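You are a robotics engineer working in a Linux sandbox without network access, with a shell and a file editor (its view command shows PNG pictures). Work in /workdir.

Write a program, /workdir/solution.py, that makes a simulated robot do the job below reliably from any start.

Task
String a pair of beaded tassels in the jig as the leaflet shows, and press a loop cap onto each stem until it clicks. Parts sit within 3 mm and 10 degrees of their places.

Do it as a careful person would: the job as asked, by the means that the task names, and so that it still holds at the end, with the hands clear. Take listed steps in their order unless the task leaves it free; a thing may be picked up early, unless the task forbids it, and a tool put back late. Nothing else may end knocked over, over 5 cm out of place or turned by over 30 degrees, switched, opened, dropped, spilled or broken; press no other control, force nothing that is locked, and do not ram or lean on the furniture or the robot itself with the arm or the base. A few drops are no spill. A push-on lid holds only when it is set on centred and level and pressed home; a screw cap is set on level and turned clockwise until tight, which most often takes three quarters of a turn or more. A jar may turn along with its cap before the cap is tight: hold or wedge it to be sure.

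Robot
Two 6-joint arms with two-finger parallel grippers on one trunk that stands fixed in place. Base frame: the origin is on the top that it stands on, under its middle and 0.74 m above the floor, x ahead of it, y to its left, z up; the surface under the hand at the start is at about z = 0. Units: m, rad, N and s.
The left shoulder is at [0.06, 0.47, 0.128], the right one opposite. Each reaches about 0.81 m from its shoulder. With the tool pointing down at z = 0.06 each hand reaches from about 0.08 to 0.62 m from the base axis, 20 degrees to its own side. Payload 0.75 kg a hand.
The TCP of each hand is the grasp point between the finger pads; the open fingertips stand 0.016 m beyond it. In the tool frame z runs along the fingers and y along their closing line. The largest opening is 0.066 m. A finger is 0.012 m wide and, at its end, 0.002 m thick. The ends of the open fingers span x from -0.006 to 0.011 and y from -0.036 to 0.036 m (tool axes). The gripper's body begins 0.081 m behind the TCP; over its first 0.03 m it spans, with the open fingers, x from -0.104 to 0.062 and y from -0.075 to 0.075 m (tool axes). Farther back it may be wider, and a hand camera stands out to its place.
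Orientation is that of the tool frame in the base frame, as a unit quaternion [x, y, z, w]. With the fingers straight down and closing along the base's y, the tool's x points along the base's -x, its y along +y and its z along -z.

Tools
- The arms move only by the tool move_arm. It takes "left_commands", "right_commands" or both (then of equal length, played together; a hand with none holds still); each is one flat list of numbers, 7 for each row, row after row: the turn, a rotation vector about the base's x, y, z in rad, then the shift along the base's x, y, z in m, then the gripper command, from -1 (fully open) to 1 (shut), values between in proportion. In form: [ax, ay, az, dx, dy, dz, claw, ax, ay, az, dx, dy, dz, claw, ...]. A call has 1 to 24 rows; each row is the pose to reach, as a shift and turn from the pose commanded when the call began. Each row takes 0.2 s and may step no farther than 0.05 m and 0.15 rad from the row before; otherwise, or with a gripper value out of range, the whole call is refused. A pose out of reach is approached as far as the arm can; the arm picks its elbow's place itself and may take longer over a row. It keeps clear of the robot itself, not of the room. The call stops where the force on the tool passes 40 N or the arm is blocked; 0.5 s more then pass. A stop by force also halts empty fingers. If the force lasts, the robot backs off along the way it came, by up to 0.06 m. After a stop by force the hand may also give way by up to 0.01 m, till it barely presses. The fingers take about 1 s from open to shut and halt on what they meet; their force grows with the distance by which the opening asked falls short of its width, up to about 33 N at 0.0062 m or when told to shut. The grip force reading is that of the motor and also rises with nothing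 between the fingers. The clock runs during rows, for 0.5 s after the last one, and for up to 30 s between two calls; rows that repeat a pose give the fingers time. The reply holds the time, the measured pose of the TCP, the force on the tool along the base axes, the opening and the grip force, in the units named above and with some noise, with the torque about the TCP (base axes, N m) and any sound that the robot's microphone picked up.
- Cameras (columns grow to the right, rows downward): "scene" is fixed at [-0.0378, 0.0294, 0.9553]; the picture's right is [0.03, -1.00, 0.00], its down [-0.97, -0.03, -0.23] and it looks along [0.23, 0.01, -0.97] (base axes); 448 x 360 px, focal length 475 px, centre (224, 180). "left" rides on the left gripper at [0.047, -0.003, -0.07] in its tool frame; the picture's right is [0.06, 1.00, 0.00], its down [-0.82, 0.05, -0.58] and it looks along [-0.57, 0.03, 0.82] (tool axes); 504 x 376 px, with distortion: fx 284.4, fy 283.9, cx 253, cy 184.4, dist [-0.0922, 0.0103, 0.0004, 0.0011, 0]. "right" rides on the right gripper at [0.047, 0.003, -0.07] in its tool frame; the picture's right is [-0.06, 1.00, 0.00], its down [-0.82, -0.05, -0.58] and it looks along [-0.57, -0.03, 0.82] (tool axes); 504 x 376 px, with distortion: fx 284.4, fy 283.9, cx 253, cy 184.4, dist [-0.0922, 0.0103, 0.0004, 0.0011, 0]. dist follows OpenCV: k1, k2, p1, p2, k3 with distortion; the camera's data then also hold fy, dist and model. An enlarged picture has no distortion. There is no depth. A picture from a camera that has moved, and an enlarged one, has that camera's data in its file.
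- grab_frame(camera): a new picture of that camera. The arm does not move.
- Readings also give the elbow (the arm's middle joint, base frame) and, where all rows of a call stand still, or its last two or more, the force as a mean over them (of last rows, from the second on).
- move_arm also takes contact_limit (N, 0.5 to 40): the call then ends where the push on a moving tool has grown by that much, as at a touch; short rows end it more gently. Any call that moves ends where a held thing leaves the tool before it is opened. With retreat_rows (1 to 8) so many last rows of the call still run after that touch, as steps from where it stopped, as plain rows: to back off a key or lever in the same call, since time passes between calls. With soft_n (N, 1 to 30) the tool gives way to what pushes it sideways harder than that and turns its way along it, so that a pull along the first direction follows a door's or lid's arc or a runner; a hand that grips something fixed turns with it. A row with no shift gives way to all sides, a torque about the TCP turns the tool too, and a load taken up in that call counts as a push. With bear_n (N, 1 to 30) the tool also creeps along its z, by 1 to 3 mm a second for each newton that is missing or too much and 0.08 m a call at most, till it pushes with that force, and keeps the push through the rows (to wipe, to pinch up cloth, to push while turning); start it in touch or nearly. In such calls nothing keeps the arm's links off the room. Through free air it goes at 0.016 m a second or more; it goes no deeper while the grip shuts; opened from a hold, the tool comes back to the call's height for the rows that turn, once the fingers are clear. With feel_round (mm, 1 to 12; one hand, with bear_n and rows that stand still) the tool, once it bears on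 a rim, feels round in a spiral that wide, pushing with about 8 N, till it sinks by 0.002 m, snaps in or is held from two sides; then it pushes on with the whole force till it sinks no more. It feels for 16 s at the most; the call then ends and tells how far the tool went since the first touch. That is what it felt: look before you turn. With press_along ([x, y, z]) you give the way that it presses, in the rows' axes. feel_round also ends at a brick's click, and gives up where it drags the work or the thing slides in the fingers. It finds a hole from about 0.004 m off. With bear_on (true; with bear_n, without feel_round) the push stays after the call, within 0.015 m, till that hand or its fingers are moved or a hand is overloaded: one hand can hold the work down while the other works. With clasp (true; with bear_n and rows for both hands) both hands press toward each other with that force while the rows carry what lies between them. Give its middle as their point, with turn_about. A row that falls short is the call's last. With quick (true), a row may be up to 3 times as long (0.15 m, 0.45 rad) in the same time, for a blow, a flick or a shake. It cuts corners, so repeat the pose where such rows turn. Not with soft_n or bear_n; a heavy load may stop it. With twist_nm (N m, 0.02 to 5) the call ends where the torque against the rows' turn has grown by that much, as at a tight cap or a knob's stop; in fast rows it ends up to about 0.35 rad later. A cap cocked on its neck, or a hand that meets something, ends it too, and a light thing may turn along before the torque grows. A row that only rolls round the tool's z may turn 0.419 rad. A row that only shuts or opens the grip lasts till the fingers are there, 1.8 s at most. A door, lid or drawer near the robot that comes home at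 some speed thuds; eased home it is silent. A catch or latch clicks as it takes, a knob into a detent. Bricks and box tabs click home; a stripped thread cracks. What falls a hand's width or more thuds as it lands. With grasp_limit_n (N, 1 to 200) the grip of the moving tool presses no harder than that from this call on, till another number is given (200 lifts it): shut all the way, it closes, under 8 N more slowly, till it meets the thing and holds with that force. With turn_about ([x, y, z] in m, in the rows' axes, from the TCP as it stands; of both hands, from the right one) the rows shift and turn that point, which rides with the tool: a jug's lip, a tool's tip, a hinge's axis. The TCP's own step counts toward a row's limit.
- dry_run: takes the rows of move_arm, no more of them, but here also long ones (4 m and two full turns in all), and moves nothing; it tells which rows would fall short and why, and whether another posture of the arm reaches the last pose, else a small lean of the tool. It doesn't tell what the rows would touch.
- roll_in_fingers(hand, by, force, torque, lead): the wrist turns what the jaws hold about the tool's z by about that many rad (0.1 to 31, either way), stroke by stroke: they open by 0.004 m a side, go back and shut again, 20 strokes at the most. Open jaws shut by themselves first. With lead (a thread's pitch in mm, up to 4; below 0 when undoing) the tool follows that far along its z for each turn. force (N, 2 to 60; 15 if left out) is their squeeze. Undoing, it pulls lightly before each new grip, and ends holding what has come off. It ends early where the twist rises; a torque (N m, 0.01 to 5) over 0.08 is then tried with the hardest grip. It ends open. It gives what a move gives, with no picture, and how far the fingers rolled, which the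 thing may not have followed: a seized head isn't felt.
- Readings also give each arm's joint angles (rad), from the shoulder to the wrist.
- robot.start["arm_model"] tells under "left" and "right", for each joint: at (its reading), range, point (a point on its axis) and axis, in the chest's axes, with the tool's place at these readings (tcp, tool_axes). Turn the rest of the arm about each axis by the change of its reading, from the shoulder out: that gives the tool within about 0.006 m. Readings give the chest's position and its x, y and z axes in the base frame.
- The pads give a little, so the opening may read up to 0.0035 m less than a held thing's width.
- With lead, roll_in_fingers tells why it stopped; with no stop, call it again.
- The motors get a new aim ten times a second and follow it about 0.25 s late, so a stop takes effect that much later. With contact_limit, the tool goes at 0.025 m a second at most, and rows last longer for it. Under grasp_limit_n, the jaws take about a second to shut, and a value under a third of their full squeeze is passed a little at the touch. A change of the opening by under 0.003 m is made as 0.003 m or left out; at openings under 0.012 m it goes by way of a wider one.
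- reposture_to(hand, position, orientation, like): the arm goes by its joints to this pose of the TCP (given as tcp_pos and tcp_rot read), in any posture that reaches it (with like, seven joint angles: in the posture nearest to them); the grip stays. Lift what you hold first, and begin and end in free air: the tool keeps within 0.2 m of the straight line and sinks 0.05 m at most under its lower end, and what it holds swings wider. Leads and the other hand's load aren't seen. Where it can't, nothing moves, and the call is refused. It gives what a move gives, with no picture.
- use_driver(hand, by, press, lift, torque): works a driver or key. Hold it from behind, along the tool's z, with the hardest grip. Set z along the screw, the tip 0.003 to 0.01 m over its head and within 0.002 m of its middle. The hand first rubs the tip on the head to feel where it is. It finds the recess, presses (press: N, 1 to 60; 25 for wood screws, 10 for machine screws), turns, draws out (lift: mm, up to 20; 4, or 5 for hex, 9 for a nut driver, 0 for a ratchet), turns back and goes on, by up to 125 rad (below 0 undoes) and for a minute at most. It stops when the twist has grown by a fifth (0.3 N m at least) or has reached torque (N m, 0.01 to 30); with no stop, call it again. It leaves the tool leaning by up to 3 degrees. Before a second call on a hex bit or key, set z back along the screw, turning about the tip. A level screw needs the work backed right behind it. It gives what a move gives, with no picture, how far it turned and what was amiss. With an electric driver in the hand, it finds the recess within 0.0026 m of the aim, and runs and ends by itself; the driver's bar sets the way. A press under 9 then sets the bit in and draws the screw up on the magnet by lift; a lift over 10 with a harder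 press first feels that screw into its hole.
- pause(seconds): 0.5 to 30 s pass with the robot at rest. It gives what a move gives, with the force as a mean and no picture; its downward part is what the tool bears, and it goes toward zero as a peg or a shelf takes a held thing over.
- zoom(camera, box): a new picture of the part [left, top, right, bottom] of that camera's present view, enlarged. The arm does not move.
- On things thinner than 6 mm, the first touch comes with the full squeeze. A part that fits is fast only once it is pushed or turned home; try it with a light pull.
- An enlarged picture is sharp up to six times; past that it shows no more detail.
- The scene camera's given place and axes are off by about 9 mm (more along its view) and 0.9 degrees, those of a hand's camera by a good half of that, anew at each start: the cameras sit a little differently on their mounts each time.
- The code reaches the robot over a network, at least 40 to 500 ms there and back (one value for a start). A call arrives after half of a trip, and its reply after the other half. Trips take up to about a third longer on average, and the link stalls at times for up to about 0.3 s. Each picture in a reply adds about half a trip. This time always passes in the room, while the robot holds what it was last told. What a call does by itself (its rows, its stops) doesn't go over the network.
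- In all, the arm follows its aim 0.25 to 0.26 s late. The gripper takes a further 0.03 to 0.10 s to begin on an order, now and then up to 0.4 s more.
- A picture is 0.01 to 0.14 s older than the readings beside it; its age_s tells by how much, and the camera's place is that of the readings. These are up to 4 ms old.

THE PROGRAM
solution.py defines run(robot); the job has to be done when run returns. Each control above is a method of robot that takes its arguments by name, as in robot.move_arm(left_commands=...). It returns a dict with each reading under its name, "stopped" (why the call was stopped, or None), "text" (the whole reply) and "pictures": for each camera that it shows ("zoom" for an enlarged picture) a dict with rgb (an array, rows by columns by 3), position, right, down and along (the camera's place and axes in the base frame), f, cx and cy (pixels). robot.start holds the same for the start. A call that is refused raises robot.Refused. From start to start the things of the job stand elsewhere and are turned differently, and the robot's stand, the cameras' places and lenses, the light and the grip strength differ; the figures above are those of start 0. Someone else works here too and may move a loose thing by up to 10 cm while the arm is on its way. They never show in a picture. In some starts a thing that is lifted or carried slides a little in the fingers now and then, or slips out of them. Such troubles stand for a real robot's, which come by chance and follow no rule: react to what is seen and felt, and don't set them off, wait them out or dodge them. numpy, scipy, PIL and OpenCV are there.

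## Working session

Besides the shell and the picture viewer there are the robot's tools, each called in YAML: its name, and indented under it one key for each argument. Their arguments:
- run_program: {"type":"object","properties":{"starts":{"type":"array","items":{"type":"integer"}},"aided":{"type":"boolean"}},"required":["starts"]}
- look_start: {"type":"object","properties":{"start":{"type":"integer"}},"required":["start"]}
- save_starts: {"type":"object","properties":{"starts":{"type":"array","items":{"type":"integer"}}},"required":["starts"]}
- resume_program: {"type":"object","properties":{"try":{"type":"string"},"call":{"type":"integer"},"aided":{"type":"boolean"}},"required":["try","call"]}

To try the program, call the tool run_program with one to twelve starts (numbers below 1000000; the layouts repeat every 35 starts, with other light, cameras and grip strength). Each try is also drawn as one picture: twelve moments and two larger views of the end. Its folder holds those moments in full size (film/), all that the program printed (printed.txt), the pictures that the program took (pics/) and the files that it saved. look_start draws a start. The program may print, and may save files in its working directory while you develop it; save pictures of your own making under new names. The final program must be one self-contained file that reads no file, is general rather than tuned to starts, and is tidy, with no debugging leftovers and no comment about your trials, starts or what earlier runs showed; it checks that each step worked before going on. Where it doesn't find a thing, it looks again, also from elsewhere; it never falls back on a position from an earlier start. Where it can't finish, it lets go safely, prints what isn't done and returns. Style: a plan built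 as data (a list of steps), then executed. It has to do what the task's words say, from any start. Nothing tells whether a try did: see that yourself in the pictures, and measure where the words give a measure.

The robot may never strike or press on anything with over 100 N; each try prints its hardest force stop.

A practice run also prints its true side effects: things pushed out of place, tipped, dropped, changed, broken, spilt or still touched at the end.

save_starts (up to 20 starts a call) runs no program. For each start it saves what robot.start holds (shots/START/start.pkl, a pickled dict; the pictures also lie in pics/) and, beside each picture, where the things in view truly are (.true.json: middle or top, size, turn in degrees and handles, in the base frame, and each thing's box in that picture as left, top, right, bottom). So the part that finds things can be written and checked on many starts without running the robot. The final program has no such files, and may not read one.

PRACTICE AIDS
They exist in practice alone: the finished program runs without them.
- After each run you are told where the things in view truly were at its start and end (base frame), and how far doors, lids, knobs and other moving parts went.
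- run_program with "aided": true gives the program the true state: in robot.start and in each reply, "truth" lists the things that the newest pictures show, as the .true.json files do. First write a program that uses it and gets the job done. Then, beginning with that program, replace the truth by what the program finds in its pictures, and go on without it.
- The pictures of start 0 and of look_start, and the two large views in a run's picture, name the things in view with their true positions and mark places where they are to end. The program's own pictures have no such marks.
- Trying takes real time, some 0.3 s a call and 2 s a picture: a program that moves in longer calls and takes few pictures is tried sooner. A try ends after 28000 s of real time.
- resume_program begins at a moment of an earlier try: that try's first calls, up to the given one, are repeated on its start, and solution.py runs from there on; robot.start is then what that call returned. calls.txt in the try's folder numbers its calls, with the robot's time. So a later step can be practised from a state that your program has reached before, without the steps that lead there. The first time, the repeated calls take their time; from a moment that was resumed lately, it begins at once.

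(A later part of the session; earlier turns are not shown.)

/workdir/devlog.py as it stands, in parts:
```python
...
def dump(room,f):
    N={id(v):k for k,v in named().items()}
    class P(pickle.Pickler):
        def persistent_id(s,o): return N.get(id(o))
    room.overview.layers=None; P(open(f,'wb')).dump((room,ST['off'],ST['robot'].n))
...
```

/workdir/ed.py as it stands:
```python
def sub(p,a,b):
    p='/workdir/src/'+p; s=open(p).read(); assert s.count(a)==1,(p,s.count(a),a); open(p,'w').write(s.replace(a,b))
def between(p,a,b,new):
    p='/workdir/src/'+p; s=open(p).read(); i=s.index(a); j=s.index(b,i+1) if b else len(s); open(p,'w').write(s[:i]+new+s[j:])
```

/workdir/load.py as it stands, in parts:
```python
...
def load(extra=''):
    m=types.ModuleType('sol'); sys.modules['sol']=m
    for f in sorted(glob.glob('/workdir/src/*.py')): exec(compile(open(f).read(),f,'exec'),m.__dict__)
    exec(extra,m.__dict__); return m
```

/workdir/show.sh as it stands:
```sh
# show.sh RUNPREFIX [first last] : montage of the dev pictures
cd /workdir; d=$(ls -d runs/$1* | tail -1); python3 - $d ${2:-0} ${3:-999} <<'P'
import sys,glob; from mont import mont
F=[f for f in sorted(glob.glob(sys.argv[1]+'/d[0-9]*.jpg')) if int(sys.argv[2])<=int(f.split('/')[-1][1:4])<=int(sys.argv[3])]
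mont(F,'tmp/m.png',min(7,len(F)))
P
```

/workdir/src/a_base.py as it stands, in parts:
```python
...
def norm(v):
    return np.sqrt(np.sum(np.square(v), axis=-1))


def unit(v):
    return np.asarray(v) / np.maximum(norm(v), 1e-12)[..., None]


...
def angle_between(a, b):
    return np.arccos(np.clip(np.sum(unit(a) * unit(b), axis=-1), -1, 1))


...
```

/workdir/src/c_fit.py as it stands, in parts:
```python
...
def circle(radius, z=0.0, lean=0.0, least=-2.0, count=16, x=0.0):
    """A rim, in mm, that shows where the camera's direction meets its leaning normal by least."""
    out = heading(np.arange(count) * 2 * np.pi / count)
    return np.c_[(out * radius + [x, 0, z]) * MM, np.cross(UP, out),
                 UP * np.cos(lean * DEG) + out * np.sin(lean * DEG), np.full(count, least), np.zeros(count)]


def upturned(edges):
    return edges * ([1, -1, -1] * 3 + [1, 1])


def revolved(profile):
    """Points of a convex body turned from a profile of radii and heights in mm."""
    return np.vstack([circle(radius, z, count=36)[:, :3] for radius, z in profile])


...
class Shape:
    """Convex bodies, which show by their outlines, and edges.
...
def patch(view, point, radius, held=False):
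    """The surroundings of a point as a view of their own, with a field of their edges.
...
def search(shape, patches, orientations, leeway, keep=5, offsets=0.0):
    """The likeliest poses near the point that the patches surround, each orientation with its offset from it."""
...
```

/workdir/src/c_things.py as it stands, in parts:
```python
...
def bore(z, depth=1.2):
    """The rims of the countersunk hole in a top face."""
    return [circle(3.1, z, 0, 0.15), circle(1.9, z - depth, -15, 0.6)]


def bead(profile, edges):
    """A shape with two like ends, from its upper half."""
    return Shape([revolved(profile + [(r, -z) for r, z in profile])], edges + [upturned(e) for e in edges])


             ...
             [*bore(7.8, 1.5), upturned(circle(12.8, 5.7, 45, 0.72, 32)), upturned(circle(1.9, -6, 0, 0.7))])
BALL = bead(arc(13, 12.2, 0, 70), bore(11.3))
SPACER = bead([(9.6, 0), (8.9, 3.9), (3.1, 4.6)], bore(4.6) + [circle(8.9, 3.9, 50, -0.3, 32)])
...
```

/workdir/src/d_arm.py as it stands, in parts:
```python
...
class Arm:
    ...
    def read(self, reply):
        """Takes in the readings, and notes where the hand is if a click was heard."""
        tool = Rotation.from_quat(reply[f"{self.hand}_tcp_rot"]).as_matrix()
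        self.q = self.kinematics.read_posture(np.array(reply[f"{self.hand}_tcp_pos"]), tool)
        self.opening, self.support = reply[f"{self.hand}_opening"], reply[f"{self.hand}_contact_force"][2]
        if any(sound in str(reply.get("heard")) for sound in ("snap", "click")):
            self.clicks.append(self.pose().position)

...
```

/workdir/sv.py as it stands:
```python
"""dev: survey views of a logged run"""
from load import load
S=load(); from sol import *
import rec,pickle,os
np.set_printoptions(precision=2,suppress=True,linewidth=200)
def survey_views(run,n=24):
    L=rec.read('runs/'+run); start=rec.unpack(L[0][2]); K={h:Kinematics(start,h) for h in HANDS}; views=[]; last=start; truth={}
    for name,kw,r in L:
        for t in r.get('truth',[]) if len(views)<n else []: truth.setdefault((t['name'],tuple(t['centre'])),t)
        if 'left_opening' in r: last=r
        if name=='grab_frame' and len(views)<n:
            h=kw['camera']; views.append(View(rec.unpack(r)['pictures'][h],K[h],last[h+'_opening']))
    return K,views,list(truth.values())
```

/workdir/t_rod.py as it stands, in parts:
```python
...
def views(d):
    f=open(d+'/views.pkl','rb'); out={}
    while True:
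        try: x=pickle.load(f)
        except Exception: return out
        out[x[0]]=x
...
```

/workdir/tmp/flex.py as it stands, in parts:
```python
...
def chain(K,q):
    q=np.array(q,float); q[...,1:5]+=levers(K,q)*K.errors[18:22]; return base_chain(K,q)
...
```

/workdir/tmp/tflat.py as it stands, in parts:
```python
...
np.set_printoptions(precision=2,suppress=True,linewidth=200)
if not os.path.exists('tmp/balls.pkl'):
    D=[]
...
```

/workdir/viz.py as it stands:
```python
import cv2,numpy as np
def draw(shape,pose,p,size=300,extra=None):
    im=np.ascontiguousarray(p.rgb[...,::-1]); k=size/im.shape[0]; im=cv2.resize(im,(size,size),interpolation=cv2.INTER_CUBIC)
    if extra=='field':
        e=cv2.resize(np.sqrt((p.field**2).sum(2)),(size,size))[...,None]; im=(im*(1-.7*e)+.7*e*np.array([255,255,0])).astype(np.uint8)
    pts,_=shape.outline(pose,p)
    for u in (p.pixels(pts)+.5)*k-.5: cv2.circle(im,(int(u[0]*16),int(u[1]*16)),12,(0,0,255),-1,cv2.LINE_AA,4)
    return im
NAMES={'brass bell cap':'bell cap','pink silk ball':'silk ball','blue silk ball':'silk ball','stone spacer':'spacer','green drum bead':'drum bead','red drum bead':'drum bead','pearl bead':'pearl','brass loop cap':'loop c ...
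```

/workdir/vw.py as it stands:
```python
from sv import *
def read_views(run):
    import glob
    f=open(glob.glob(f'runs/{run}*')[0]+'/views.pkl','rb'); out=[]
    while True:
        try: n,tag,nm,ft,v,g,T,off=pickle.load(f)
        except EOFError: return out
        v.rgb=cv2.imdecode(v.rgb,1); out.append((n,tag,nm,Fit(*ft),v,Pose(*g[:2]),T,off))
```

```bash
cd /workdir && cat > tmp/t1.py <<'E'
from vw import *
import sys
run=sys.argv[1]; a,b=int(sys.argv[2]),int(sys.argv[3])
for n,tag,nm,f,v,g,T,off in read_views(run):
    if not a<=n<=b: continue
    ch=v.kinematics.chain(v.q)
    if tag=='held':
        p=ch.tcp+ch.tool@f.position; ax=ch.tool@f.axes[:,2]
        t=min((t for t in T if nm.split()[-1] in t['name']),key=lambda t:norm(np.array(t['centre'])-p),default=None)
        if t: print(n,'held  est-true',((p-t['centre'])*1e3).round(1),'tilt',t['tilt'],round(angle_between(ax,UP)/DEG),'at',(p*1e3).round(),'toolz',ch.tool[:,2].round(2).tolist())
    elif tag=='target':
        t=min((t for t in T if 'tassel' in t['name'] and 'jig' not in t['name']),key=lambda t:norm(np.array(t['centre'])-f.position),default=None)
        if t: print(n,'  target est-true',((f.position-t['centre']-[0,0,.082])*1e3).round(1),round(f.score,2),t['tilt'],'ray',unit(f.position-v.position).round(2).tolist(),round(norm(f.position-v.position)*1e3))
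E
export PYTHONPATH=.:$PYTHONPATH; python3 tmp/t1.py 036_start166 42 56; grep crossing runs/036_start166/dev.txt | sed -n 5,14p; python3 tmp/t1.py 035_start131 77 86;  sh show.sh 036_start166 42 55
```

```text
42 held  est-true [2.2 4.8 1.5] tilt 82 80 at [199. -98.  43.] toolz [0.02, -0.05, -1.0]
43   target est-true [3.2 4.8 0.2] 0.51 0 ray [0.48, -0.14, -0.86] 100
44   target est-true [ 6.3  2.  -2.1] 0.58 0 ray [0.64, -0.63, -0.44] 172
45   target est-true [3.2 4.7 0.2] 0.67 0 ray [0.3, -0.26, -0.92] 91
46 held  est-true [2.6 6.5 1.7] tilt 1 1 at [214.  46. 204.] toolz [0.89, -0.45, -0.11]
47 held  est-true [2.  6.1 2. ] tilt 2 1 at [215.  47. 206.] toolz [0.89, -0.44, -0.12]
48   target est-true [ 4.3  4.7 -0.2] 0.75 0 ray [0.38, -0.14, -0.91] 94
49   target est-true [ 8.7  0.6 -3. ] 0.5 0 ray [0.64, -0.63, -0.44] 172
50   target est-true [ 4.3  4.6 -0.2] 0.67 0 ray [0.29, -0.24, -0.93] 91
51 held  est-true [2.1 6.4 1.6] tilt 1 0 at [215.  45. 202.] toolz [0.88, -0.46, -0.11]
52 held  est-true [2.1 6.4 1.7] tilt 1 0 at [214.  47. 209.] toolz [0.88, -0.46, -0.11]
53   target est-true [ 3.4  4.5 -0.1] 0.74 0 ray [0.39, -0.15, -0.91] 93
54   target est-true [ 7.3  1.1 -2.2] 0.54 0 ray [0.64, -0.63, -0.44] 171
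55 held  est-true [2.2 6.  1.8] tilt 1 0 at [213.  46. 200.] toolz [0.88, -0.46, -0.11]
56 held  est-true [1.7 6.3 1.4] tilt 1 0 at [213.  46. 209.] toolz [0.88, -0.46, -0.1]
[202 382s 1163r] crossing [213.4  48.7 177.8] [0.3]
[216 399s 1198r] crossing [213.3  48.7 178. ] [0.1]
[229 416s 1229r] crossing [213.4  48.7 178.2] [0.3]
[244 435s 1270r] crossing [213.4  48.8 177.6] [0.2]
[258 453s 1312r] crossing [213.3  48.3 177.8] [0.1]
[274 473s 1355r] crossing [212.6  48.8 179.9] [0.4]
[312 537s 1467r] crossing [212.5  48.7 177.9] [0.4]
[347 596s 1572r] crossing [291.7 -11.1 178.9] [0.1]
[359 611s 1608r] crossing [292.1 -10.6 178.8] [0.1]
[394 667s 1710r] crossing [292.4 -10.6 178.5] [0.1]
77 held  est-true [ 3.5  2.3 -0.5] tilt 139 139 at [164. -38.  44.] toolz [-0.61, 0.49, -0.62]
78   target est-true [ 0.9  6.8 -0.7] 0.65 0 ray [-0.12, 0.74, -0.66] 115
79   target est-true [ 3.2 10.9 -2.2] 0.46 0 ray [0.29, 0.86, -0.43] 162
80   target est-true [ 0.4  7.5 -0.5] 0.68 0 ray [-0.42, 0.85, -0.31] 182
81 held  est-true [1.2 1.7 2.2] tilt 5 0 at [211.  50. 202.] toolz [-0.11, 0.99, -0.0]
82 held  est-true [1.8 1.7 2.6] tilt 6 1 at [210.  50. 205.] toolz [-0.11, 0.99, -0.01]
83   target est-true [ 0.6  6.1 -0.1] 0.65 0 ray [-0.13, 0.7, -0.7] 115
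84   target est-true [-0.5  0.6  3.2] 0.33 0 ray [0.29, 0.84, -0.45] 147
85   target est-true [ 0.3  8.8 -0.8] 0.57 0 ray [-0.36, 0.86, -0.36] 180
86 held  est-true [1.6 1.7 2.4] tilt 5 2 at [211.  51. 194.] toolz [-0.09, 1.0, -0.02]
```

View /workdir/tmp/m.png

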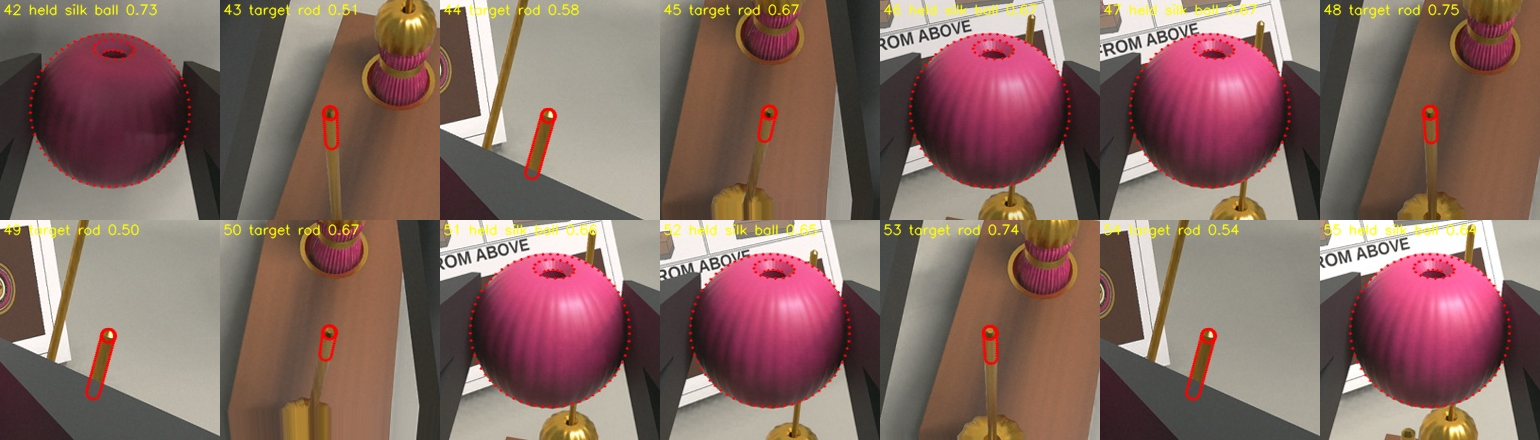

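```bash
cd /workdir && cat > tmp/t2.py <<'E'
from vw import *
import sys,glob,re,collections
rows=[]
for d in sorted(glob.glob('runs/03[56]_*')+glob.glob('runs/02[23]_*')):
    run=d[5:]; V={}
    f=open(d+'/views.pkl','rb')
    while True:
        try: x=pickle.load(f)
        except EOFError: break
        x[4].rgb=None; V[x[0]]=x
    cross=None; last=None
    for line in open(d+'/dev.txt'):
        if '] crossing' in line: cross=np.array(re.search(r'crossing \[(.*?)\]',line)[1].split(),float)*MM
        m=re.search(r'\] held .*#(\d+)',line)
        if m: last=int(m[1])
        if '] hover' in line and last and cross is not None:
            n,tag,nm,ft,v,g,T,off=V[last]; last=None; ft=Fit(*ft)
            if nm=='tassel': continue
            ch=v.kinematics.chain(v.q); p=ch.tcp+ch.tool@ft.position
            t=min((t for t in T if nm.split()[-1] in t['name']),key=lambda t:norm(np.array(t['centre'])-p),default=None)
            s=min((t for t in T if 'tassel' in t['name'] and 'jig' not in t['name']),key=lambda t:norm(np.array(t['centre'])-cross),default=None)
            if not t or not s or norm(p-t['centre'])>.02 or norm((cross-s['centre'])[:2])>.02 or t['tilt']>8 and t['tilt']<172: continue
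            e=(t['centre']-p)-(s['centre']+np.array([0,0,.082])-cross)
            ray=ch.tool@unit(ft.position-v.position)
            side=ch.tool[:,1]
            rows.append((run,n,nm,*(ch.tool.T@e*1e3),e@ray*1e3,e@np.cross(side,ray)*1e3,*(ft.position*1e3),np.arctan2(ft.axes[0,2],-ft.axes[2,2])/DEG,norm(e[:2])*1e3,e@unit(np.cross(UP,side))*1e3))
pickle.dump(rows,open('tmp/bias.pkl','wb'))
for nm in sorted({r[2] for r in rows}):
    A=np.array([r[3:] for r in rows if r[2]==nm]); print(nm,len(A),'tool xyz',A[:,:3].mean(0).round(1),A[:,:3].std(0).round(1),'ray,perp',A[:,3:5].mean(0).round(1),A[:,3:5].std(0).round(1),'horiz',np.percentile(A[:,-2],[50,90,99]).round(1),'fwd',A[:,-1].mean().round(1))
for run in sorted({r[0] for r in rows}):
    A=np.array([r[3:] for r in rows if r[0]==run]); print(run,A[:,[1,3,4]].mean(0).round(1),A[:,[1,3,4]].std(0).round(1),end=' | ')
E
export PYTHONPATH=.:$PYTHONPATH; python3 tmp/t2.py
```

```text
bell cap 96 tool xyz [ 0.1 -0.   0.4] [0.6 0.4 0.9] ray,perp [0.3 0.3] [1.1 0.4] horiz [0.6 0.9 2. ] fwd 0.1
drum bead 95 tool xyz [ 0.4 -0.1 -0.7] [0.5 0.4 0.5] ray,perp [-0.8  0.1] [0.6 0.5] horiz [0.7 1.3 1.7] fwd 0.3
loop cap 95 tool xyz [ 2.1  0.  -0.9] [3.7 0.5 1.6] ray,perp [-1.7  1.4] [1.9 3.6] horiz [0.7 1.4 2.2] fwd 0.2
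pearl 87 tool xyz [ 0.  -0.1 -0.1] [0.5 0.4 0.6] ray,perp [-0.1  0. ] [0.6 0.5] horiz [0.5 1.  1.3] fwd 0.0
silk ball 114 tool xyz [-0.5  0.1  0.7] [0.7 0.5 1.1] ray,perp [ 0.9 -0.1] [1.3 0.4] horiz [0.7 2.1 4.5] fwd 0.2
stone spacer 192 tool xyz [-0.1  0.   0. ] [0.6 0.4 0.6] ray,perp [ 0.1 -0. ] [0.7 0.5] horiz [0.6 1.1 1.4] fwd -0.1
022_start37 [0.1 0.2 0.3] [0.3 1.6 1.1] | 022_start40 [ 0.1 -0.4  0.3] [0.3 1.7 1. ] | 022_start42 [ 0.2 -0.2  0.8] [0.4 0.9 1.5] | 022_start43 [ 0.3 -0.3  0.5] [0.4 0.9 1.3] | 022_start44 [-0.2  0.1 -0.6] [0.4 0.7 1.6] | 022_start45 [-0.1 -0.7 -0.3] [0.4 1.5 0.9] | 022_start46 [-0.1 -0.4  0.5] [0.3 0.7 1.5] | 022_start48 [-0.1 -0.1  0.6] [0.4 0.9 1.5] | 022_start49 [ 0.1 -0.7  0.8] [0.5 1.3 1.6] | 022_start51 [-0.1 -0.3  0.3] [0.6 1.  0.8] | 022_start53 [-0.  -0.2  0.5] [0.5 1.1 1.4] | 023_start39 [0.2 0.2 0.7] [0.4 0.9 1.7] | 023_start54 [-0.2 -0.4 -0.2] [0.6 1.6 0.9] | 023_start55 [-0.2 -0.4  0.5] [0.4 0.8 1.4] | 023_start57 [-0.  -0.4  0.4] [0.5 1.  1.4] | 023_start59 [ 0.1 -0.1  0.6] [0.3 0.8 1.6] | 023_start63 [-0.2 -0.3  0.2] [0.3 1.3 1.2] | 023_start64 [ 0.2 -0.6  0.7] [0.4 1.  1.3] | 023_start65 [-0.  -0.3  0.5] [0.3 1.4 1.4] | 023_start67 [ 0.1 -0.5  0.6] [0.4 0.9 1.6] | 023_start68 [-0.   0.3 -0.6] [0.4 0.8 1.3] | 023_start69 [-0.   0.2  0.4] [0.4 0.4 0.3] | 035_start100 [-0.  -0.7  0.9] [0.5 1.2 1.7] | 035_start102 [ 0.1 -0.1 -0. ] [0.4 0.7 0.3] | 035_start103 [ 0.3  0.7 -0.7] [0.5 1.3 1.5] | 035_start104 [-0.2 -0.4 -0.1] [0.5 0.8 0.3] | 035_start105 [ 0.1  0.1 -0.2] [0.4 1.7 1.9] | 035_start106 [-0.1 -0.4  0.3] [0.4 1.5 0.8] | 035_start109 [ 0.2 -0.4  0.5] [0.5 1.3 1.3] | 035_start114 [-0.1 -0.  -0.2] [0.5 1.1 2.2] | 035_start116 [-0.  -0.   0.5] [0.3 0.6 1.3] | 035_start119 [-0.3 -0.3  0.5] [0.3 1.1 1.2] | 035_start121 [ 0.1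 -0.8  0.2] [0.3 1.5 1. ] | 035_start131 [ 0.2  0.7 -0.6] [0.4 2.3 1.5] | 036_start137 [-0.2 -0.2  0.7] [0.5 1.  1.5] | 036_start139 [-0.  -0.3 -0.5] [0.4 0.6 1.8] | 036_start140 [-0.   0.1 -0.6] [0.4 1.  1.6] | 036_start141 [-0.  -0.2  0.4] [0.5 1.1 1.2] | 036_start144 [-0.  -0.4  0.8] [0.5 0.8 1.4] | 036_start149 [ 0.   0.3 -0. ] [0.6 2.6 2. ] | 036_start154 [ 0.1 -0.3  0.5] [0.3 1.4 1.1] | 036_start156 [ 0.2 -0.6  0.3] [0.4 1.3 0.9] | 036_start166 [-0.   0.8 -0.3] [0.4 1.7 1.7] | 036_start172 [-0.1 -0.  -0.3] [0.5 1.4 1.7] | 036_start174 [-0.  -0.7  0.9] [0.4 0.9 1.2] | 036_start179 [ 0.1 -0.2  0.8] [0.4 1.  1.4] | 
```

```bash
cd /workdir && cat > tmp/t3.py <<'E'
from vw import *
import sys,glob,re,collections
B=pickle.load(open('tmp/bias.pkl','rb')); out=[]
for run in sorted({r[0] for r in B}):
    want={r[1]:r for r in B if r[0]==run and r[2]=='silk ball'}
    f=open(f'runs/{run}/views.pkl','rb')
    while True:
        try: x=pickle.load(f)
        except EOFError: break
        if x[0] in want:
            r=want[x[0]]; ft=Fit(*x[3]); out.append((run,x[0],ft,x[4],ft.position+np.array(r[3:6])*MM,r[11]))
pickle.dump([(a,b,tuple(c),d,e,g) for a,b,c,d,e,g in out],open('tmp/balls.pkl','wb')); print(len(out))
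E
cat > tmp/t4.py <<'E'
from vw import *
D=pickle.load(open('tmp/balls.pkl','rb'))
o={"leeway": ([2 * MM, 0.5 * MM, 3*MM], 4 * DEG), "pivot": 0}
M={'old':BALL,'sph':bead(arc(13,13,0,60.4),bore(11.3)),'12.6':bead(arc(13,12.6,0,64),bore(11.3)),'12.6b':bead(arc(13,12.6,0,70),bore(11.3)),'sph70':bead(arc(13,13,0,66),bore(11.3)),'13.1':bead(arc(13.1,12.4,0,66),bore(11.3))}
R={k:[] for k in M}
for run,n,f,v,true,pitch in D:
    f=Fit(*f); v.rgb=cv2.imdecode(v.rgb,1); P=[patch(v,f.position,23*MM,held=True)]; ray=unit(f.position-v.position)
    obl=angle_between(f.axes[:,2],-ray)/DEG
    for k,sh in M.items():
        h=fit(sh,f,P,**o); h=fit(sh,h,P,**o); R[k].append((obl,(true-h.position)@ray*1e3,h.score))
for k in M:
    A=np.array(R[k]); print(k,*[f'[{lo}: n{len(b)} {b[:,1].mean():.1f}±{b[:,1].std():.1f} s{b[:,2].mean():.3f}]' for lo,hi in((0,15),(15,25),(25,35),(35,50),(50,180)) for b in [A[(A[:,0]>=lo)&(A[:,0]<hi)]] if len(b)])
E
export PYTHONPATH=.:$PYTHONPATH; python3 tmp/t3.py; python3 tmp/t4.py
```

```text
114
old [0: n27 -0.2±0.4 s0.690] [15: n17 0.5±0.5 s0.660] [25: n43 0.6±0.5 s0.666] [35: n9 1.7±0.4 s0.709] [50: n18 3.2±1.1 s0.667]
sph [0: n27 -0.3±0.4 s0.692] [15: n17 -0.0±0.5 s0.660] [25: n43 -0.2±0.5 s0.666] [35: n9 0.4±0.4 s0.727] [50: n18 1.0±0.9 s0.733]
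12.6 [0: n27 -0.3±0.4 s0.690] [15: n17 0.3±0.5 s0.654] [25: n43 0.2±0.5 s0.668] [35: n9 1.1±0.4 s0.728] [50: n18 2.2±0.9 s0.726]
12.6b [0: n27 -0.3±0.4 s0.690] [15: n17 0.2±0.5 s0.659] [25: n43 0.2±0.5 s0.666] [35: n9 1.1±0.4 s0.733] [50: n18 2.1±0.9 s0.722]
sph70 [0: n27 -0.4±0.4 s0.688] [15: n17 -0.0±0.5 s0.660] [25: n43 -0.2±0.5 s0.670] [35: n9 0.4±0.5 s0.717] [50: n18 1.0±0.8 s0.723]
13.1 [0: n27 -0.9±0.4 s0.682] [15: n17 -0.3±0.5 s0.657] [25: n43 -0.2±0.4 s0.669] [35: n9 0.9±0.4 s0.724] [50: n18 2.2±1.0 s0.688]
```

```bash
cd /workdir && python3 - <<'E'
s=open('tmp/t4.py').read()
a=s.index('M={'); b=s.index('R={')
s=s[:a]+'''def two(lo,hi,bt,bb,extra=[]): return Shape([revolved(arc(13,13,lo,hi))],bore(bt)+[upturned(e) for e in bore(bb)]+extra)
M={'sph':two(-60.4,60.4,11.3,11.3),'a':two(-60.4,66,11.8,11.3),'b':two(-60.4,63,11.6,11.3),'c':two(-56,60.4,11.3,10.8),'rim':two(-60.4,60.4,11.3,11.3,[circle(6.4,11.3,15,.1),upturned(circle(6.4,11.3,15,.1))]),'d':two(-60.4,60.4,11.,11.3),'e':bead(arc(13,13.3,0,58.2),bore(11.3))}
'''+s[b:]
open('tmp/t4.py','w').write(s)
E
export PYTHONPATH=.:$PYTHONPATH; python3 tmp/t4.py
cat > tmp/t5.py <<'E'
from vw import *
from viz import draw
D=pickle.load(open('tmp/balls.pkl','rb')); S=bead(arc(13,13,0,60.4),bore(11.3)); ims=[]
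o={"leeway": ([2 * MM, 0.5 * MM, 3*MM], 4 * DEG), "pivot": 0}
seen=set()
for run,n,f,v,true,pitch in D:
    f=Fit(*f); obl=angle_between(f.axes[:,2],v.position-f.position)/DEG
    if obl>40 and run not in seen and len(ims)<4:
        seen.add(run); v.rgb=cv2.imdecode(v.rgb,1); P=[patch(v,f.position,23*MM,held=True)]; h=fit(S,fit(S,f,P,**o),P,**o)
        ims.append(draw(S,h,patch(v,h.position,15*MM),400)); print(run,n,obl)
cv2.imwrite('tmp/m.png',np.hstack(ims))
E
python3 tmp/t5.py
```

```text
sph [0: n27 -0.3±0.4 s0.690] [15: n17 -0.0±0.5 s0.653] [25: n43 -0.2±0.4 s0.661] [35: n9 0.4±0.4 s0.728] [50: n18 1.1±0.9 s0.731]
a [0: n27 -0.4±0.4 s0.692] [15: n17 -0.0±0.5 s0.662] [25: n43 -0.2±0.4 s0.665] [35: n9 0.3±0.4 s0.729] [50: n18 0.9±0.8 s0.723]
b [0: n27 -0.4±0.4 s0.696] [15: n17 -0.0±0.5 s0.661] [25: n43 -0.2±0.4 s0.673] [35: n9 0.4±0.4 s0.737] [50: n18 0.9±0.8 s0.731]
c [0: n27 -0.3±0.4 s0.690] [15: n17 -0.0±0.5 s0.659] [25: n43 -0.2±0.4 s0.670] [35: n9 0.4±0.4 s0.730] [50: n18 1.1±0.8 s0.720]
rim [0: n27 -0.3±0.4 s0.614] [15: n17 -0.0±0.5 s0.579] [25: n43 -0.2±0.4 s0.584] [35: n9 0.4±0.4 s0.648] [50: n18 1.1±0.8 s0.665]
d [0: n27 -0.3±0.4 s0.685] [15: n17 0.0±0.5 s0.646] [25: n43 -0.2±0.4 s0.660] [35: n9 0.4±0.4 s0.708] [50: n18 1.2±0.9 s0.711]
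e [0: n27 -0.4±0.4 s0.687] [15: n17 -0.2±0.5 s0.650] [25: n43 -0.6±0.5 s0.659] [35: n9 -0.2±0.5 s0.716] [50: n18 0.2±0.8 s0.689]
023_start39 39 40.49006183236274
035_start105 47 51.06572437885059
035_start131 81 62.34195511797868
036_start140 62 55.898862451373496
```

View /workdir/tmp/m.png

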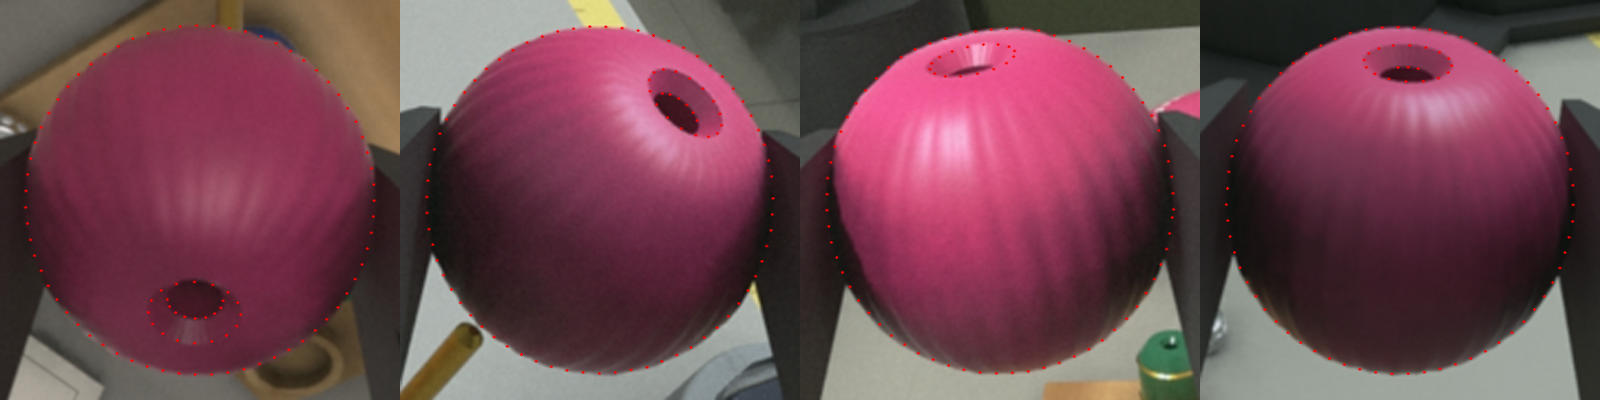

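```bash
cd /workdir && cat > tmp/e.py <<'E'
import ed
ed.sub('c_things.py','BALL = bead(arc(13, 12.2, 0, 70), bore(11.3))','BALL = bead(arc(13, 13, 0, 61.5), bore(11.4))')
E
PYTHONPATH=. python3 tmp/e.py; python3 - <<'E'
import glob,re,ast,numpy as np,collections
M=collections.defaultdict(list); O=collections.defaultdict(list)
for d in sorted(glob.glob('runs/03[56]_*')+glob.glob('runs/02[23]_*')):
    nm=None
    for l in open(d+'/dev.txt'):
        m=re.search(r"\] examine (.*) #(\d+) (\S+) at \[(.*?)\].* tilt (\d+) (\[.*\]) (\{.*\}) (\d)",l)
        if m:
            nm=m[1]; T=ast.literal_eval(m[6]); E=ast.literal_eval(m[7])
            if len(E)==2 and T:
                t=T[0][0]; t={'silk':'silk ','bell':'bell ','loop':'loop ','pink':'tasse'}.get(t,t)
                if t in E:
                    mg=E[t]-max(v for k,v in E.items() if k!=t); M[t].append(mg)
                    if mg<12: print(d[5:],m[2],m[1],m[3],m[4],m[5],T,E,m[8])
        m=re.search(r'shut opening (\S+)',l)
        if m and nm and float(m[1])>.75: O[nm].append(float(m[1]))
for k,v in M.items(): print(k,len(v),np.percentile(v,[0,5,25,50]))
for k,v in O.items(): print(k,len(v),np.percentile(v,[0,2,10,50,90,98,100]))
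E
```

```text
022_start37 9 tassel 0.50  361.5 -282.9   37.8 0 [('pink', 2, 2, 52, 0)] {'tasse': 30, 'silk ': 19} 1
022_start39 1 tassel 0.49 309.2 361.8  37.7 0 [('pink', 0, 0, 52, 0)] {'tasse': 28, 'silk ': 19} 1
022_start40 9 silk ball 0.63  311.2 -281.2   18.  91 [('pink', 6, -5, 72, 0)] {'tasse': 13, 'silk ': 27} 1
022_start42 1 tassel 0.46 304.3 261.   37.8 0 [('pink', -1, 0, 52, 0)] {'tasse': 28, 'silk ': 26} 1
022_start42 9 tassel 0.51  302.8 -281.7   38.1 0 [('pink', 1, 1, 52, 0)] {'tasse': 28, 'silk ': 23} 1
022_start43 9 silk ball 0.65  308.2 -226.9   18.6 92 [('pink', 0, -1, 71, 0)] {'tasse': 18, 'silk ': 25} 1
022_start43 115 pearl 0.63  147.1 -244.8    8.2 67 [('pearl', -6, 4, 0, 114)] {'stone': 24, 'pearl': 35} 1
022_start44 9 tassel 0.51  359.4 -172.5   38.4 0 [('pink', 4, 2, 52, 0)] {'tasse': 26, 'silk ': 23} 1
022_start44 113 pearl 0.70  245.3 -182.1   14.8 0 [('pearl', 5, 0, 0, 0)] {'stone': 39, 'pearl': 44} 1
022_start46 1 tassel 0.49 317.  256.5  38.1 0 [('pink', -6, 1, 52, 0)] {'tasse': 31, 'silk ': 23} 1
022_start46 9 tassel 0.52  306.6 -287.3   37.6 1 [('pink', 5, 2, 52, 0)] {'tasse': 29, 'silk ': 24} 1
022_start46 115 pearl 0.73  192.2 -286.3   15.4 0 [('pearl', 5, 0, 0, 0)] {'stone': 36, 'pearl': 46} 1
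022_start48 1 tassel 0.49 360.3 259.2  38.5 1 [('pink', -2, -1, 52, 0)] {'tasse': 28, 'silk ': 22} 1
022_start48 9 tassel 0.51  357.4 -285.9   38.4 0 [('pink', 1, 2, 52, 0)] {'tasse': 31, 'silk ': 21} 1
022_start49 9 tassel 0.52  355.3 -332.6   38.1 0 [('pink', 3, 0, 52, 0)] {'tasse': 31, 'silk ': 23} 1
022_start51 1 silk ball 0.68 360.3 260.6  19.6 84 [('pink', 3, 0, 70, 0)] {'tasse': 26, 'silk ': 29} 1
022_start51 2 tassel 0.45 363.9 263.3  37.1 1 [('pink', -1, -3, 53, 0)] {'tasse': 47, 'silk ': 36} 2
022_start51 11 tassel 0.52  361.8 -282.5   38.4 0 [('pink', 1, 1, 52, 0)] {'tasse': 34, 'silk ': 28} 1
022_start51 122 loop cap 0.33  233.3 -111.8    6.5 87 [('loop', -1, 1, 0, 90)] {'bell ': 3, 'loop ': 7} 1
022_start53 9 tassel 0.52  311.8 -182.4   38.3 0 [('pink', -2, 2, 52, 0)] {'tasse': 32, 'silk ': 23} 1
023_start39 9 tassel 0.50  303.6 -184.1   35.9 4 [('pink', 6, 4, 54, 0)] {'tasse': 25, 'silk ': 24} 1
023_start39 107 pearl 0.75  331.5 -105.3   15.3 1 [('pearl', 3, 4, 0, 0)] {'stone': 35, 'pearl': 44} 1
023_start54 9 tassel 0.53  312.5 -235.1   38.7 1 [('pink', 3, 1, 51, 0)] {'tasse': 27, 'silk ': 22} 1
023_start55 1 tassel 0.52 368.2 356.2  37.8 0 [('pink', -3, 1, 52, 0)] {'tasse': 31, 'silk ': 27} 1
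023_start55 9 tassel 0.52  362.9 -188.1   39.1 0 [('pink', 3, 3, 51, 0)] {'tasse': 31, 'silk ': 27} 1
023_start57 1 tassel 0.53 357.9 360.7  37.9 0 [('pink', 0, 0, 52, 0)] {'tasse': 35, 'silk ': 25} 1
023_start57 9 tassel 0.34  359.4 -184.6   38.  2 [('pink', -2, 3, 52, 0)] {'tasse': 30, 'silk ': 26} 1
023_start57 11 tassel 0.51  356.7 -184.3   37.5 1 [('pink', 1, 3, 52, 0)] {'tasse': 29, 'silk ': 24} 1
023_start59 1 tassel 0.51 314.9 308.8  38.2 0 [('pink', -4, 0, 52, 0)] {'tasse': 33, 'silk ': 26} 1
023_start59 9 tassel 0.52  308.5 -234.2   39.9 0 [('pink', 3, 1, 50, 0)] {'tasse': 32, 'silk ': 22} 1
023_start63 113 pearl 0.65  220.3 -295.8   15.2 0 [('pearl', -1, -1, 0, 0)] {'stone': 40, 'pearl': 43} 1
023_start64 1 tassel 0.59 352.7 211.6  38.5 1 [('pink', 1, -3, 52, 0)] {'tasse': 31, 'silk ': 28} 1
023_start64 7 tassel 0.50  352.9 -334.5   38.2 1 [('pink', 1, 2, 52, 0)] {'tasse': 30, 'silk ': 23} 1
023_start65 9 tassel 0.51  304.6 -245.    38.8 0 [('pink', -2, 1, 51, 0)] {'tasse': 29, 'silk ': 26} 1
023_start67 1 tassel 0.54 363.1 362.   38.4 0 [('pink', 0, 0, 52, 0)] {'tasse': 34, 'silk ': 24} 1
023_start67 9 tassel 0.58  364.4 -182.9   40.2 0 [('pink', -1, 3, 50, 0)] {'tasse': 34, 'silk ': 26} 1
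023_start68 1 tassel 0.49 364.6 265.9  39.  0 [('pink', 2, -2, 51, 0)] {'tasse': 29, 'silk ': 22} 1
023_start68 9 tassel 0.51  369.  -278.1   38.6 1 [('pink', -3, 0, 51, 0)] {'tasse': 32, 'silk ': 26} 1
023_start68 112 pearl 0.68  212.  -228.5    8.5 82 [('pearl', -1, 1, -1, 82)] {'stone': 28, 'pearl': 37} 1
023_start69 13 tassel 0.62  316.3 -187.5   39.2 1 [('pink', -7, 5, 51, 0)] {'tasse': 35, 'silk ': 27} 1
023_start79 9 tassel 0.61  359.7 -172.    38.9 1 [('pink', 3, 2, 51, 0)] {'tasse': 39, 'silk ': 33} 1
035_start100 1 tassel 0.54 303.5 314.1  39.4 0 [('pink', 2, 0, 51, 0)] {'tasse': 34, 'silk ': 26} 1
035_start100 9 tassel 0.48  306.7 -245.3   38.7 1 [('pink', -3, 1, 51, 0)] {'tasse': 28, 'silk ': 25} 1
035_start102 1 tassel 0.51 362.1 363.6  38.4 0 [('pink', 1, -1, 52, 0)] {'tasse': 30, 'silk ': 27} 1
035_start102 9 tassel 0.66  366.3 -183.4   37.4 0 [('pink', -3, 4, 53, 0)] {'tasse': 38, 'silk ': 37} 1
035_start102 113 stone spacer 0.65  255.2 -183.9    2.9 3 [('pearl', -4, 5, 12, 0)] {'stone': 47, 'pearl': 45} 1
035_start103 9 tassel 0.53  368.  -278.3   38.6 0 [('pink', -1, -1, 51, 0)] {'tasse': 32, 'silk ': 23} 1
035_start103 115 pearl 0.66  211.  -228.3    8.6 82 [('pearl', 1, 0, -1, 82)] {'stone': 34, 'pearl': 37} 1
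035_start104 1 tassel 0.50 309.4 359.8  38.3 0 [('pink', 0, 0, 52, 0)] {'tasse': 29, 'silk ': 26} 1
035_start104 9 tassel 0.61  315.5 -187.3   39.4 2 [('pink', -7, 5, 51, 0)] {'tasse': 34, 'silk ': 30} 1
035_start104 91 pearl 0.60  185.6 -196.2   15.6 1 [('pearl', -7, 7, -1, 0)] {'stone': 22, 'pearl': 25} 1
035_start106 9 tassel 0.53  313.9 -232.7   37.7 0 [('pink', -1, 1, 52, 0)] {'tasse': 32, 'silk ': 23} 1
035_start109 9 tassel 0.61  300.4 -185.6   37.3 1 [('pink', 9, 7, 53, 0)] {'tasse': 37, 'silk ': 33} 1
035_start109 110 pearl 0.69  328.5 -109.2   14.3 0 [('pearl', 6, 10, 1, 0)] {'stone': 40, 'pearl': 41} 1
035_start114 1 tassel 0.50 364.7 359.3  38.1 0 [('pink', -3, 0, 52, 0)] {'tasse': 28, 'silk ': 24} 1
035_start114 117 pearl 0.78  243.8 -180.    15.2 0 [('pearl', 5, 2, 0, 0)] {'stone': 41, 'pearl': 50} 1
035_start116 1 tassel 0.50 316.3 256.6  38.4 1 [('pink', -6, 0, 52, 0)] {'tasse': 28, 'silk ': 23} 1
035_start116 9 tassel 0.45  308.  -289.3   38.7 3 [('pink', 2, 4, 51, 0)] {'tasse': 26, 'silk ': 20} 1
035_start119 1 tassel 0.51 362.2 207.4  37.8 0 [('pink', -3, 1, 52, 0)] {'tasse': 29, 'silk ': 23} 1
035_start121 9 silk ball 0.62  355.3 -277.3   18.9 73 [('pink', 6, -4, 71, 0)] {'tasse': 11, 'silk ': 27} 1
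035_start131 1 tassel 0.49 309.7 267.6  38.4 0 [('pink', 1, -1, 52, 0)] {'tasse': 31, 'silk ': 29} 1
035_start131 17 tassel 0.51  311.4 -277.3   38.3 1 [('pink', -1, 2, 52, 0)] {'tasse': 29, 'silk ': 25} 1
036_start137 9 tassel 0.61  362.7 -182.9   38.7 1 [('pink', 1, 4, 51, 0)] {'tasse': 31, 'silk ': 22} 1
036_start137 104 stone spacer 0.61 114.8 303.9  -8.  14 [('pearl', -4, 3, 15, 0)] {'stone': 44, 'pearl': 39} 1
036_start137 114 stone spacer 0.62  251.4 -183.8    0.9 5 [('pearl', 0, 5, 14, 0)] {'stone': 46, 'pearl': 43} 1
036_start137 119 stone spacer 0.67  251.2 -183.9    1.5 5 [('pearl', 0, 5, 14, 0)] {'stone': 48, 'pearl': 44} 1
036_start137 124 stone spacer 0.65  251.1 -183.9    1.2 4 [('pearl', 0, 6, 14, 0)] {'stone': 49, 'pearl': 43} 1
036_start137 129 pearl 0.71  250.6 -183.6   15.3 0 [('pearl', 1, 5, 0, 0)] {'stone': 43, 'pearl': 45} 1
036_start139 9 tassel 0.61  318.6 -188.1   39.3 2 [('pink', -10, 7, 51, 0)] {'tasse': 34, 'silk ': 27} 1
036_start139 68 stone spacer 0.65 247.  294.3   0.3 8 [('pearl', -3, -6, 15, 0)] {'stone': 48, 'pearl': 44} 1
036_start139 114 stone spacer 0.61 239.3 284.5  -0.4 14 [('pearl', 5, 3, 15, 0)] {'stone': 44, 'pearl': 42} 1
036_start140 9 silk ball 0.56  305.6 -223.6   14.9 88 [('pink', 2, -7, 75, 0)] {'tasse': 13, 'silk ': 26} 1
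036_start140 121 pearl 0.71 247.8 257.   14.3 0 [('pearl', 3, -2, 1, 0)] {'stone': 38, 'pearl': 41} 1
036_start140 141 stone spacer 0.55  191.7 -230.6    0.1 9 [('pearl', 3, -1, 15, 0)] {'stone': 36, 'pearl': 35} 1
036_start141 108 stone spacer 0.62  78.3 267.1  -6.6 11 [('pearl', -5, 3, 14, 0)] {'stone': 47, 'pearl': 43} 1
036_start141 117 pearl 0.68  149.2 -129.4    8.8 46 [('pearl', 0, 1, -1, 134)] {'stone': 38, 'pearl': 39} 1
036_start144 1 tassel 0.54 309.3 362.1  38.8 0 [('pink', 0, 1, 51, 0)] {'tasse': 33, 'silk ': 25} 1
036_start144 9 silk ball 0.69  307.8 -181.5   20.3 18 [('pink', 2, 2, 70, 0)] {'tasse': 38, 'silk ': 40} 1
036_start144 100 stone spacer 0.60  44.8 305.   -8.6 14 [('pearl', -3, 5, 16, 0)] {'stone': 45, 'pearl': 39} 1
036_start144 110 stone spacer 0.68  333.3 -103.1    0.5 13 [('pearl', 1, 2, 14, 0)] {'stone': 50, 'pearl': 45} 1
036_start149 1 tassel 0.50 364.8 358.3  38.1 0 [('pink', -2, 0, 52, 0)] {'tasse': 31, 'silk ': 26} 1
036_start149 13 tassel 0.50  359.3 -174.3   37.8 2 [('pink', 4, 4, 52, 0)] {'tasse': 29, 'silk ': 26} 1
036_start149 115 pearl 0.76 190.2 321.5   7.  0 [('pearl', -1, -2, 0, 180)] {'stone': 44, 'pearl': 48} 1
036_start149 133 pearl 0.75  245.1 -182.8   14.8 0 [('pearl', 5, 2, 0, 0)] {'stone': 42, 'pearl': 48} 1
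036_start154 90 pearl 0.73  191.8 -355.3    7.3 0 [('pearl', 3, 0, 0, 180)] {'stone': 43, 'pearl': 49} 1
036_start154 108 stone spacer 0.60 301.8 151.   -1.8 15 [('pearl', 0, 3, 17, 0)] {'stone': 43, 'pearl': 42} 1
036_start156 1 silk ball 0.69 359.3 259.   13.7 95 [('pink', 3, 2, 76, 0)] {'tasse': 31, 'silk ': 32} 1
036_start156 10 tassel 0.50  361.5 -281.6   37.6 1 [('pink', 1, 0, 52, 0)] {'tasse': 29, 'silk ': 27} 1
036_start156 103 pearl 0.74 139.3 231.    7.3 0 [('pearl', 0, -1, 0, 0)] {'stone': 41, 'pearl': 48} 1
036_start156 111 stone spacer 0.58  249.7 -286.8    0.4 15 [('pearl', -1, 5, 15, 0)] {'stone': 44, 'pearl': 38} 1
036_start166 1 tassel 0.52 311.  267.1  39.2 0 [('pink', 1, 0, 51, 0)] {'tasse': 35, 'silk ': 27} 1
036_start166 9 tassel 0.50  311.  -277.7   38.5 1 [('pink', 1, 2, 52, 0)] {'tasse': 31, 'silk ': 26} 1
036_start166 141 pearl 0.72 163.7 246.4   7.2 0 [('pearl', -1, 1, 0, 0)] {'stone': 40, 'pearl': 42} 1
036_start166 149 stone spacer 0.61  142.7 -197.9   -6.  9 [('pearl', 1, -5, 13, 180)] {'stone': 37, 'pearl': 34} 1
036_start172 1 tassel 0.54 362.8 362.1  39.  0 [('pink', 1, 1, 51, 0)] {'tasse': 31, 'silk ': 20} 1
036_start172 9 tassel 0.66  365.1 -183.    39.5 1 [('pink', -1, 4, 50, 0)] {'tasse': 35, 'silk ': 34} 1
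036_start172 104 pearl 0.74 111.1 307.8   7.1 0 [('pearl', 1, -1, 0, 0)] {'stone': 38, 'pearl': 44} 1
036_start172 112 pearl 0.74  252.5 -184.6   15.5 1 [('pearl', -1, 5, 0, 0)] {'stone': 46, 'pearl': 47} 1
036_start174 9 tassel 0.64  316.1 -188.9   37.5 2 [('pink', -6, 6, 53, 0)] {'tasse': 43, 'silk ': 35} 1
036_start174 97 stone spacer 0.61 263.9 300.9  -0.3 8 [('pearl', -6, 0, 15, 0)] {'stone': 45, 'pearl': 43} 1
036_start179 9 tassel 0.67  304.9 -182.9   38.9 0 [('pink', 4, 4, 51, 0)] {'tasse': 43, 'silk ': 36} 1
036_start179 102 stone spacer 0.57  45.5 307.6  -9.2 14 [('pearl', -4, 2, 16, 0)] {'stone': 42, 'pearl': 39} 1
036_start179 111 stone spacer 0.48 333.2 -97.5   4.1 26 [('pearl', 2, 2, 11, 0)] {'stone': 20, 'pearl': 20} 1
tasse 104 [-16.    -1.85   4.     8.  ]
bell  99 [19. 23. 28. 30.]
silk  93 [29.  44.6 50.  52. ]
stone 199 [16. 18. 23. 28.]
pearl 111 [-6.  -4.   5.5 18. ]
loop  107 [ 4.  28.3 38.  47. ]
tassel 151 [0.9 1.  1.  1.2 1.5 1.5 1.6]
bell cap 92 [22.8   22.982 23.3   23.5   23.79  23.8   23.8  ]
silk ball 109 [24.1  24.2  24.38 24.5  24.6  24.7  24.8 ]
stone spacer 181 [16.5  16.56 16.6  16.8  17.   17.   17.2 ]
drum bead 90 [18.4 18.5 18.6 18.8 19.  19.  19. ]
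pearl 90 [15.2   15.278 15.4   15.5   15.61  15.8   15.8  ]
loop cap 165 [ 0.8  0.8  0.8 11.9 12.2 12.2 13.7]
```

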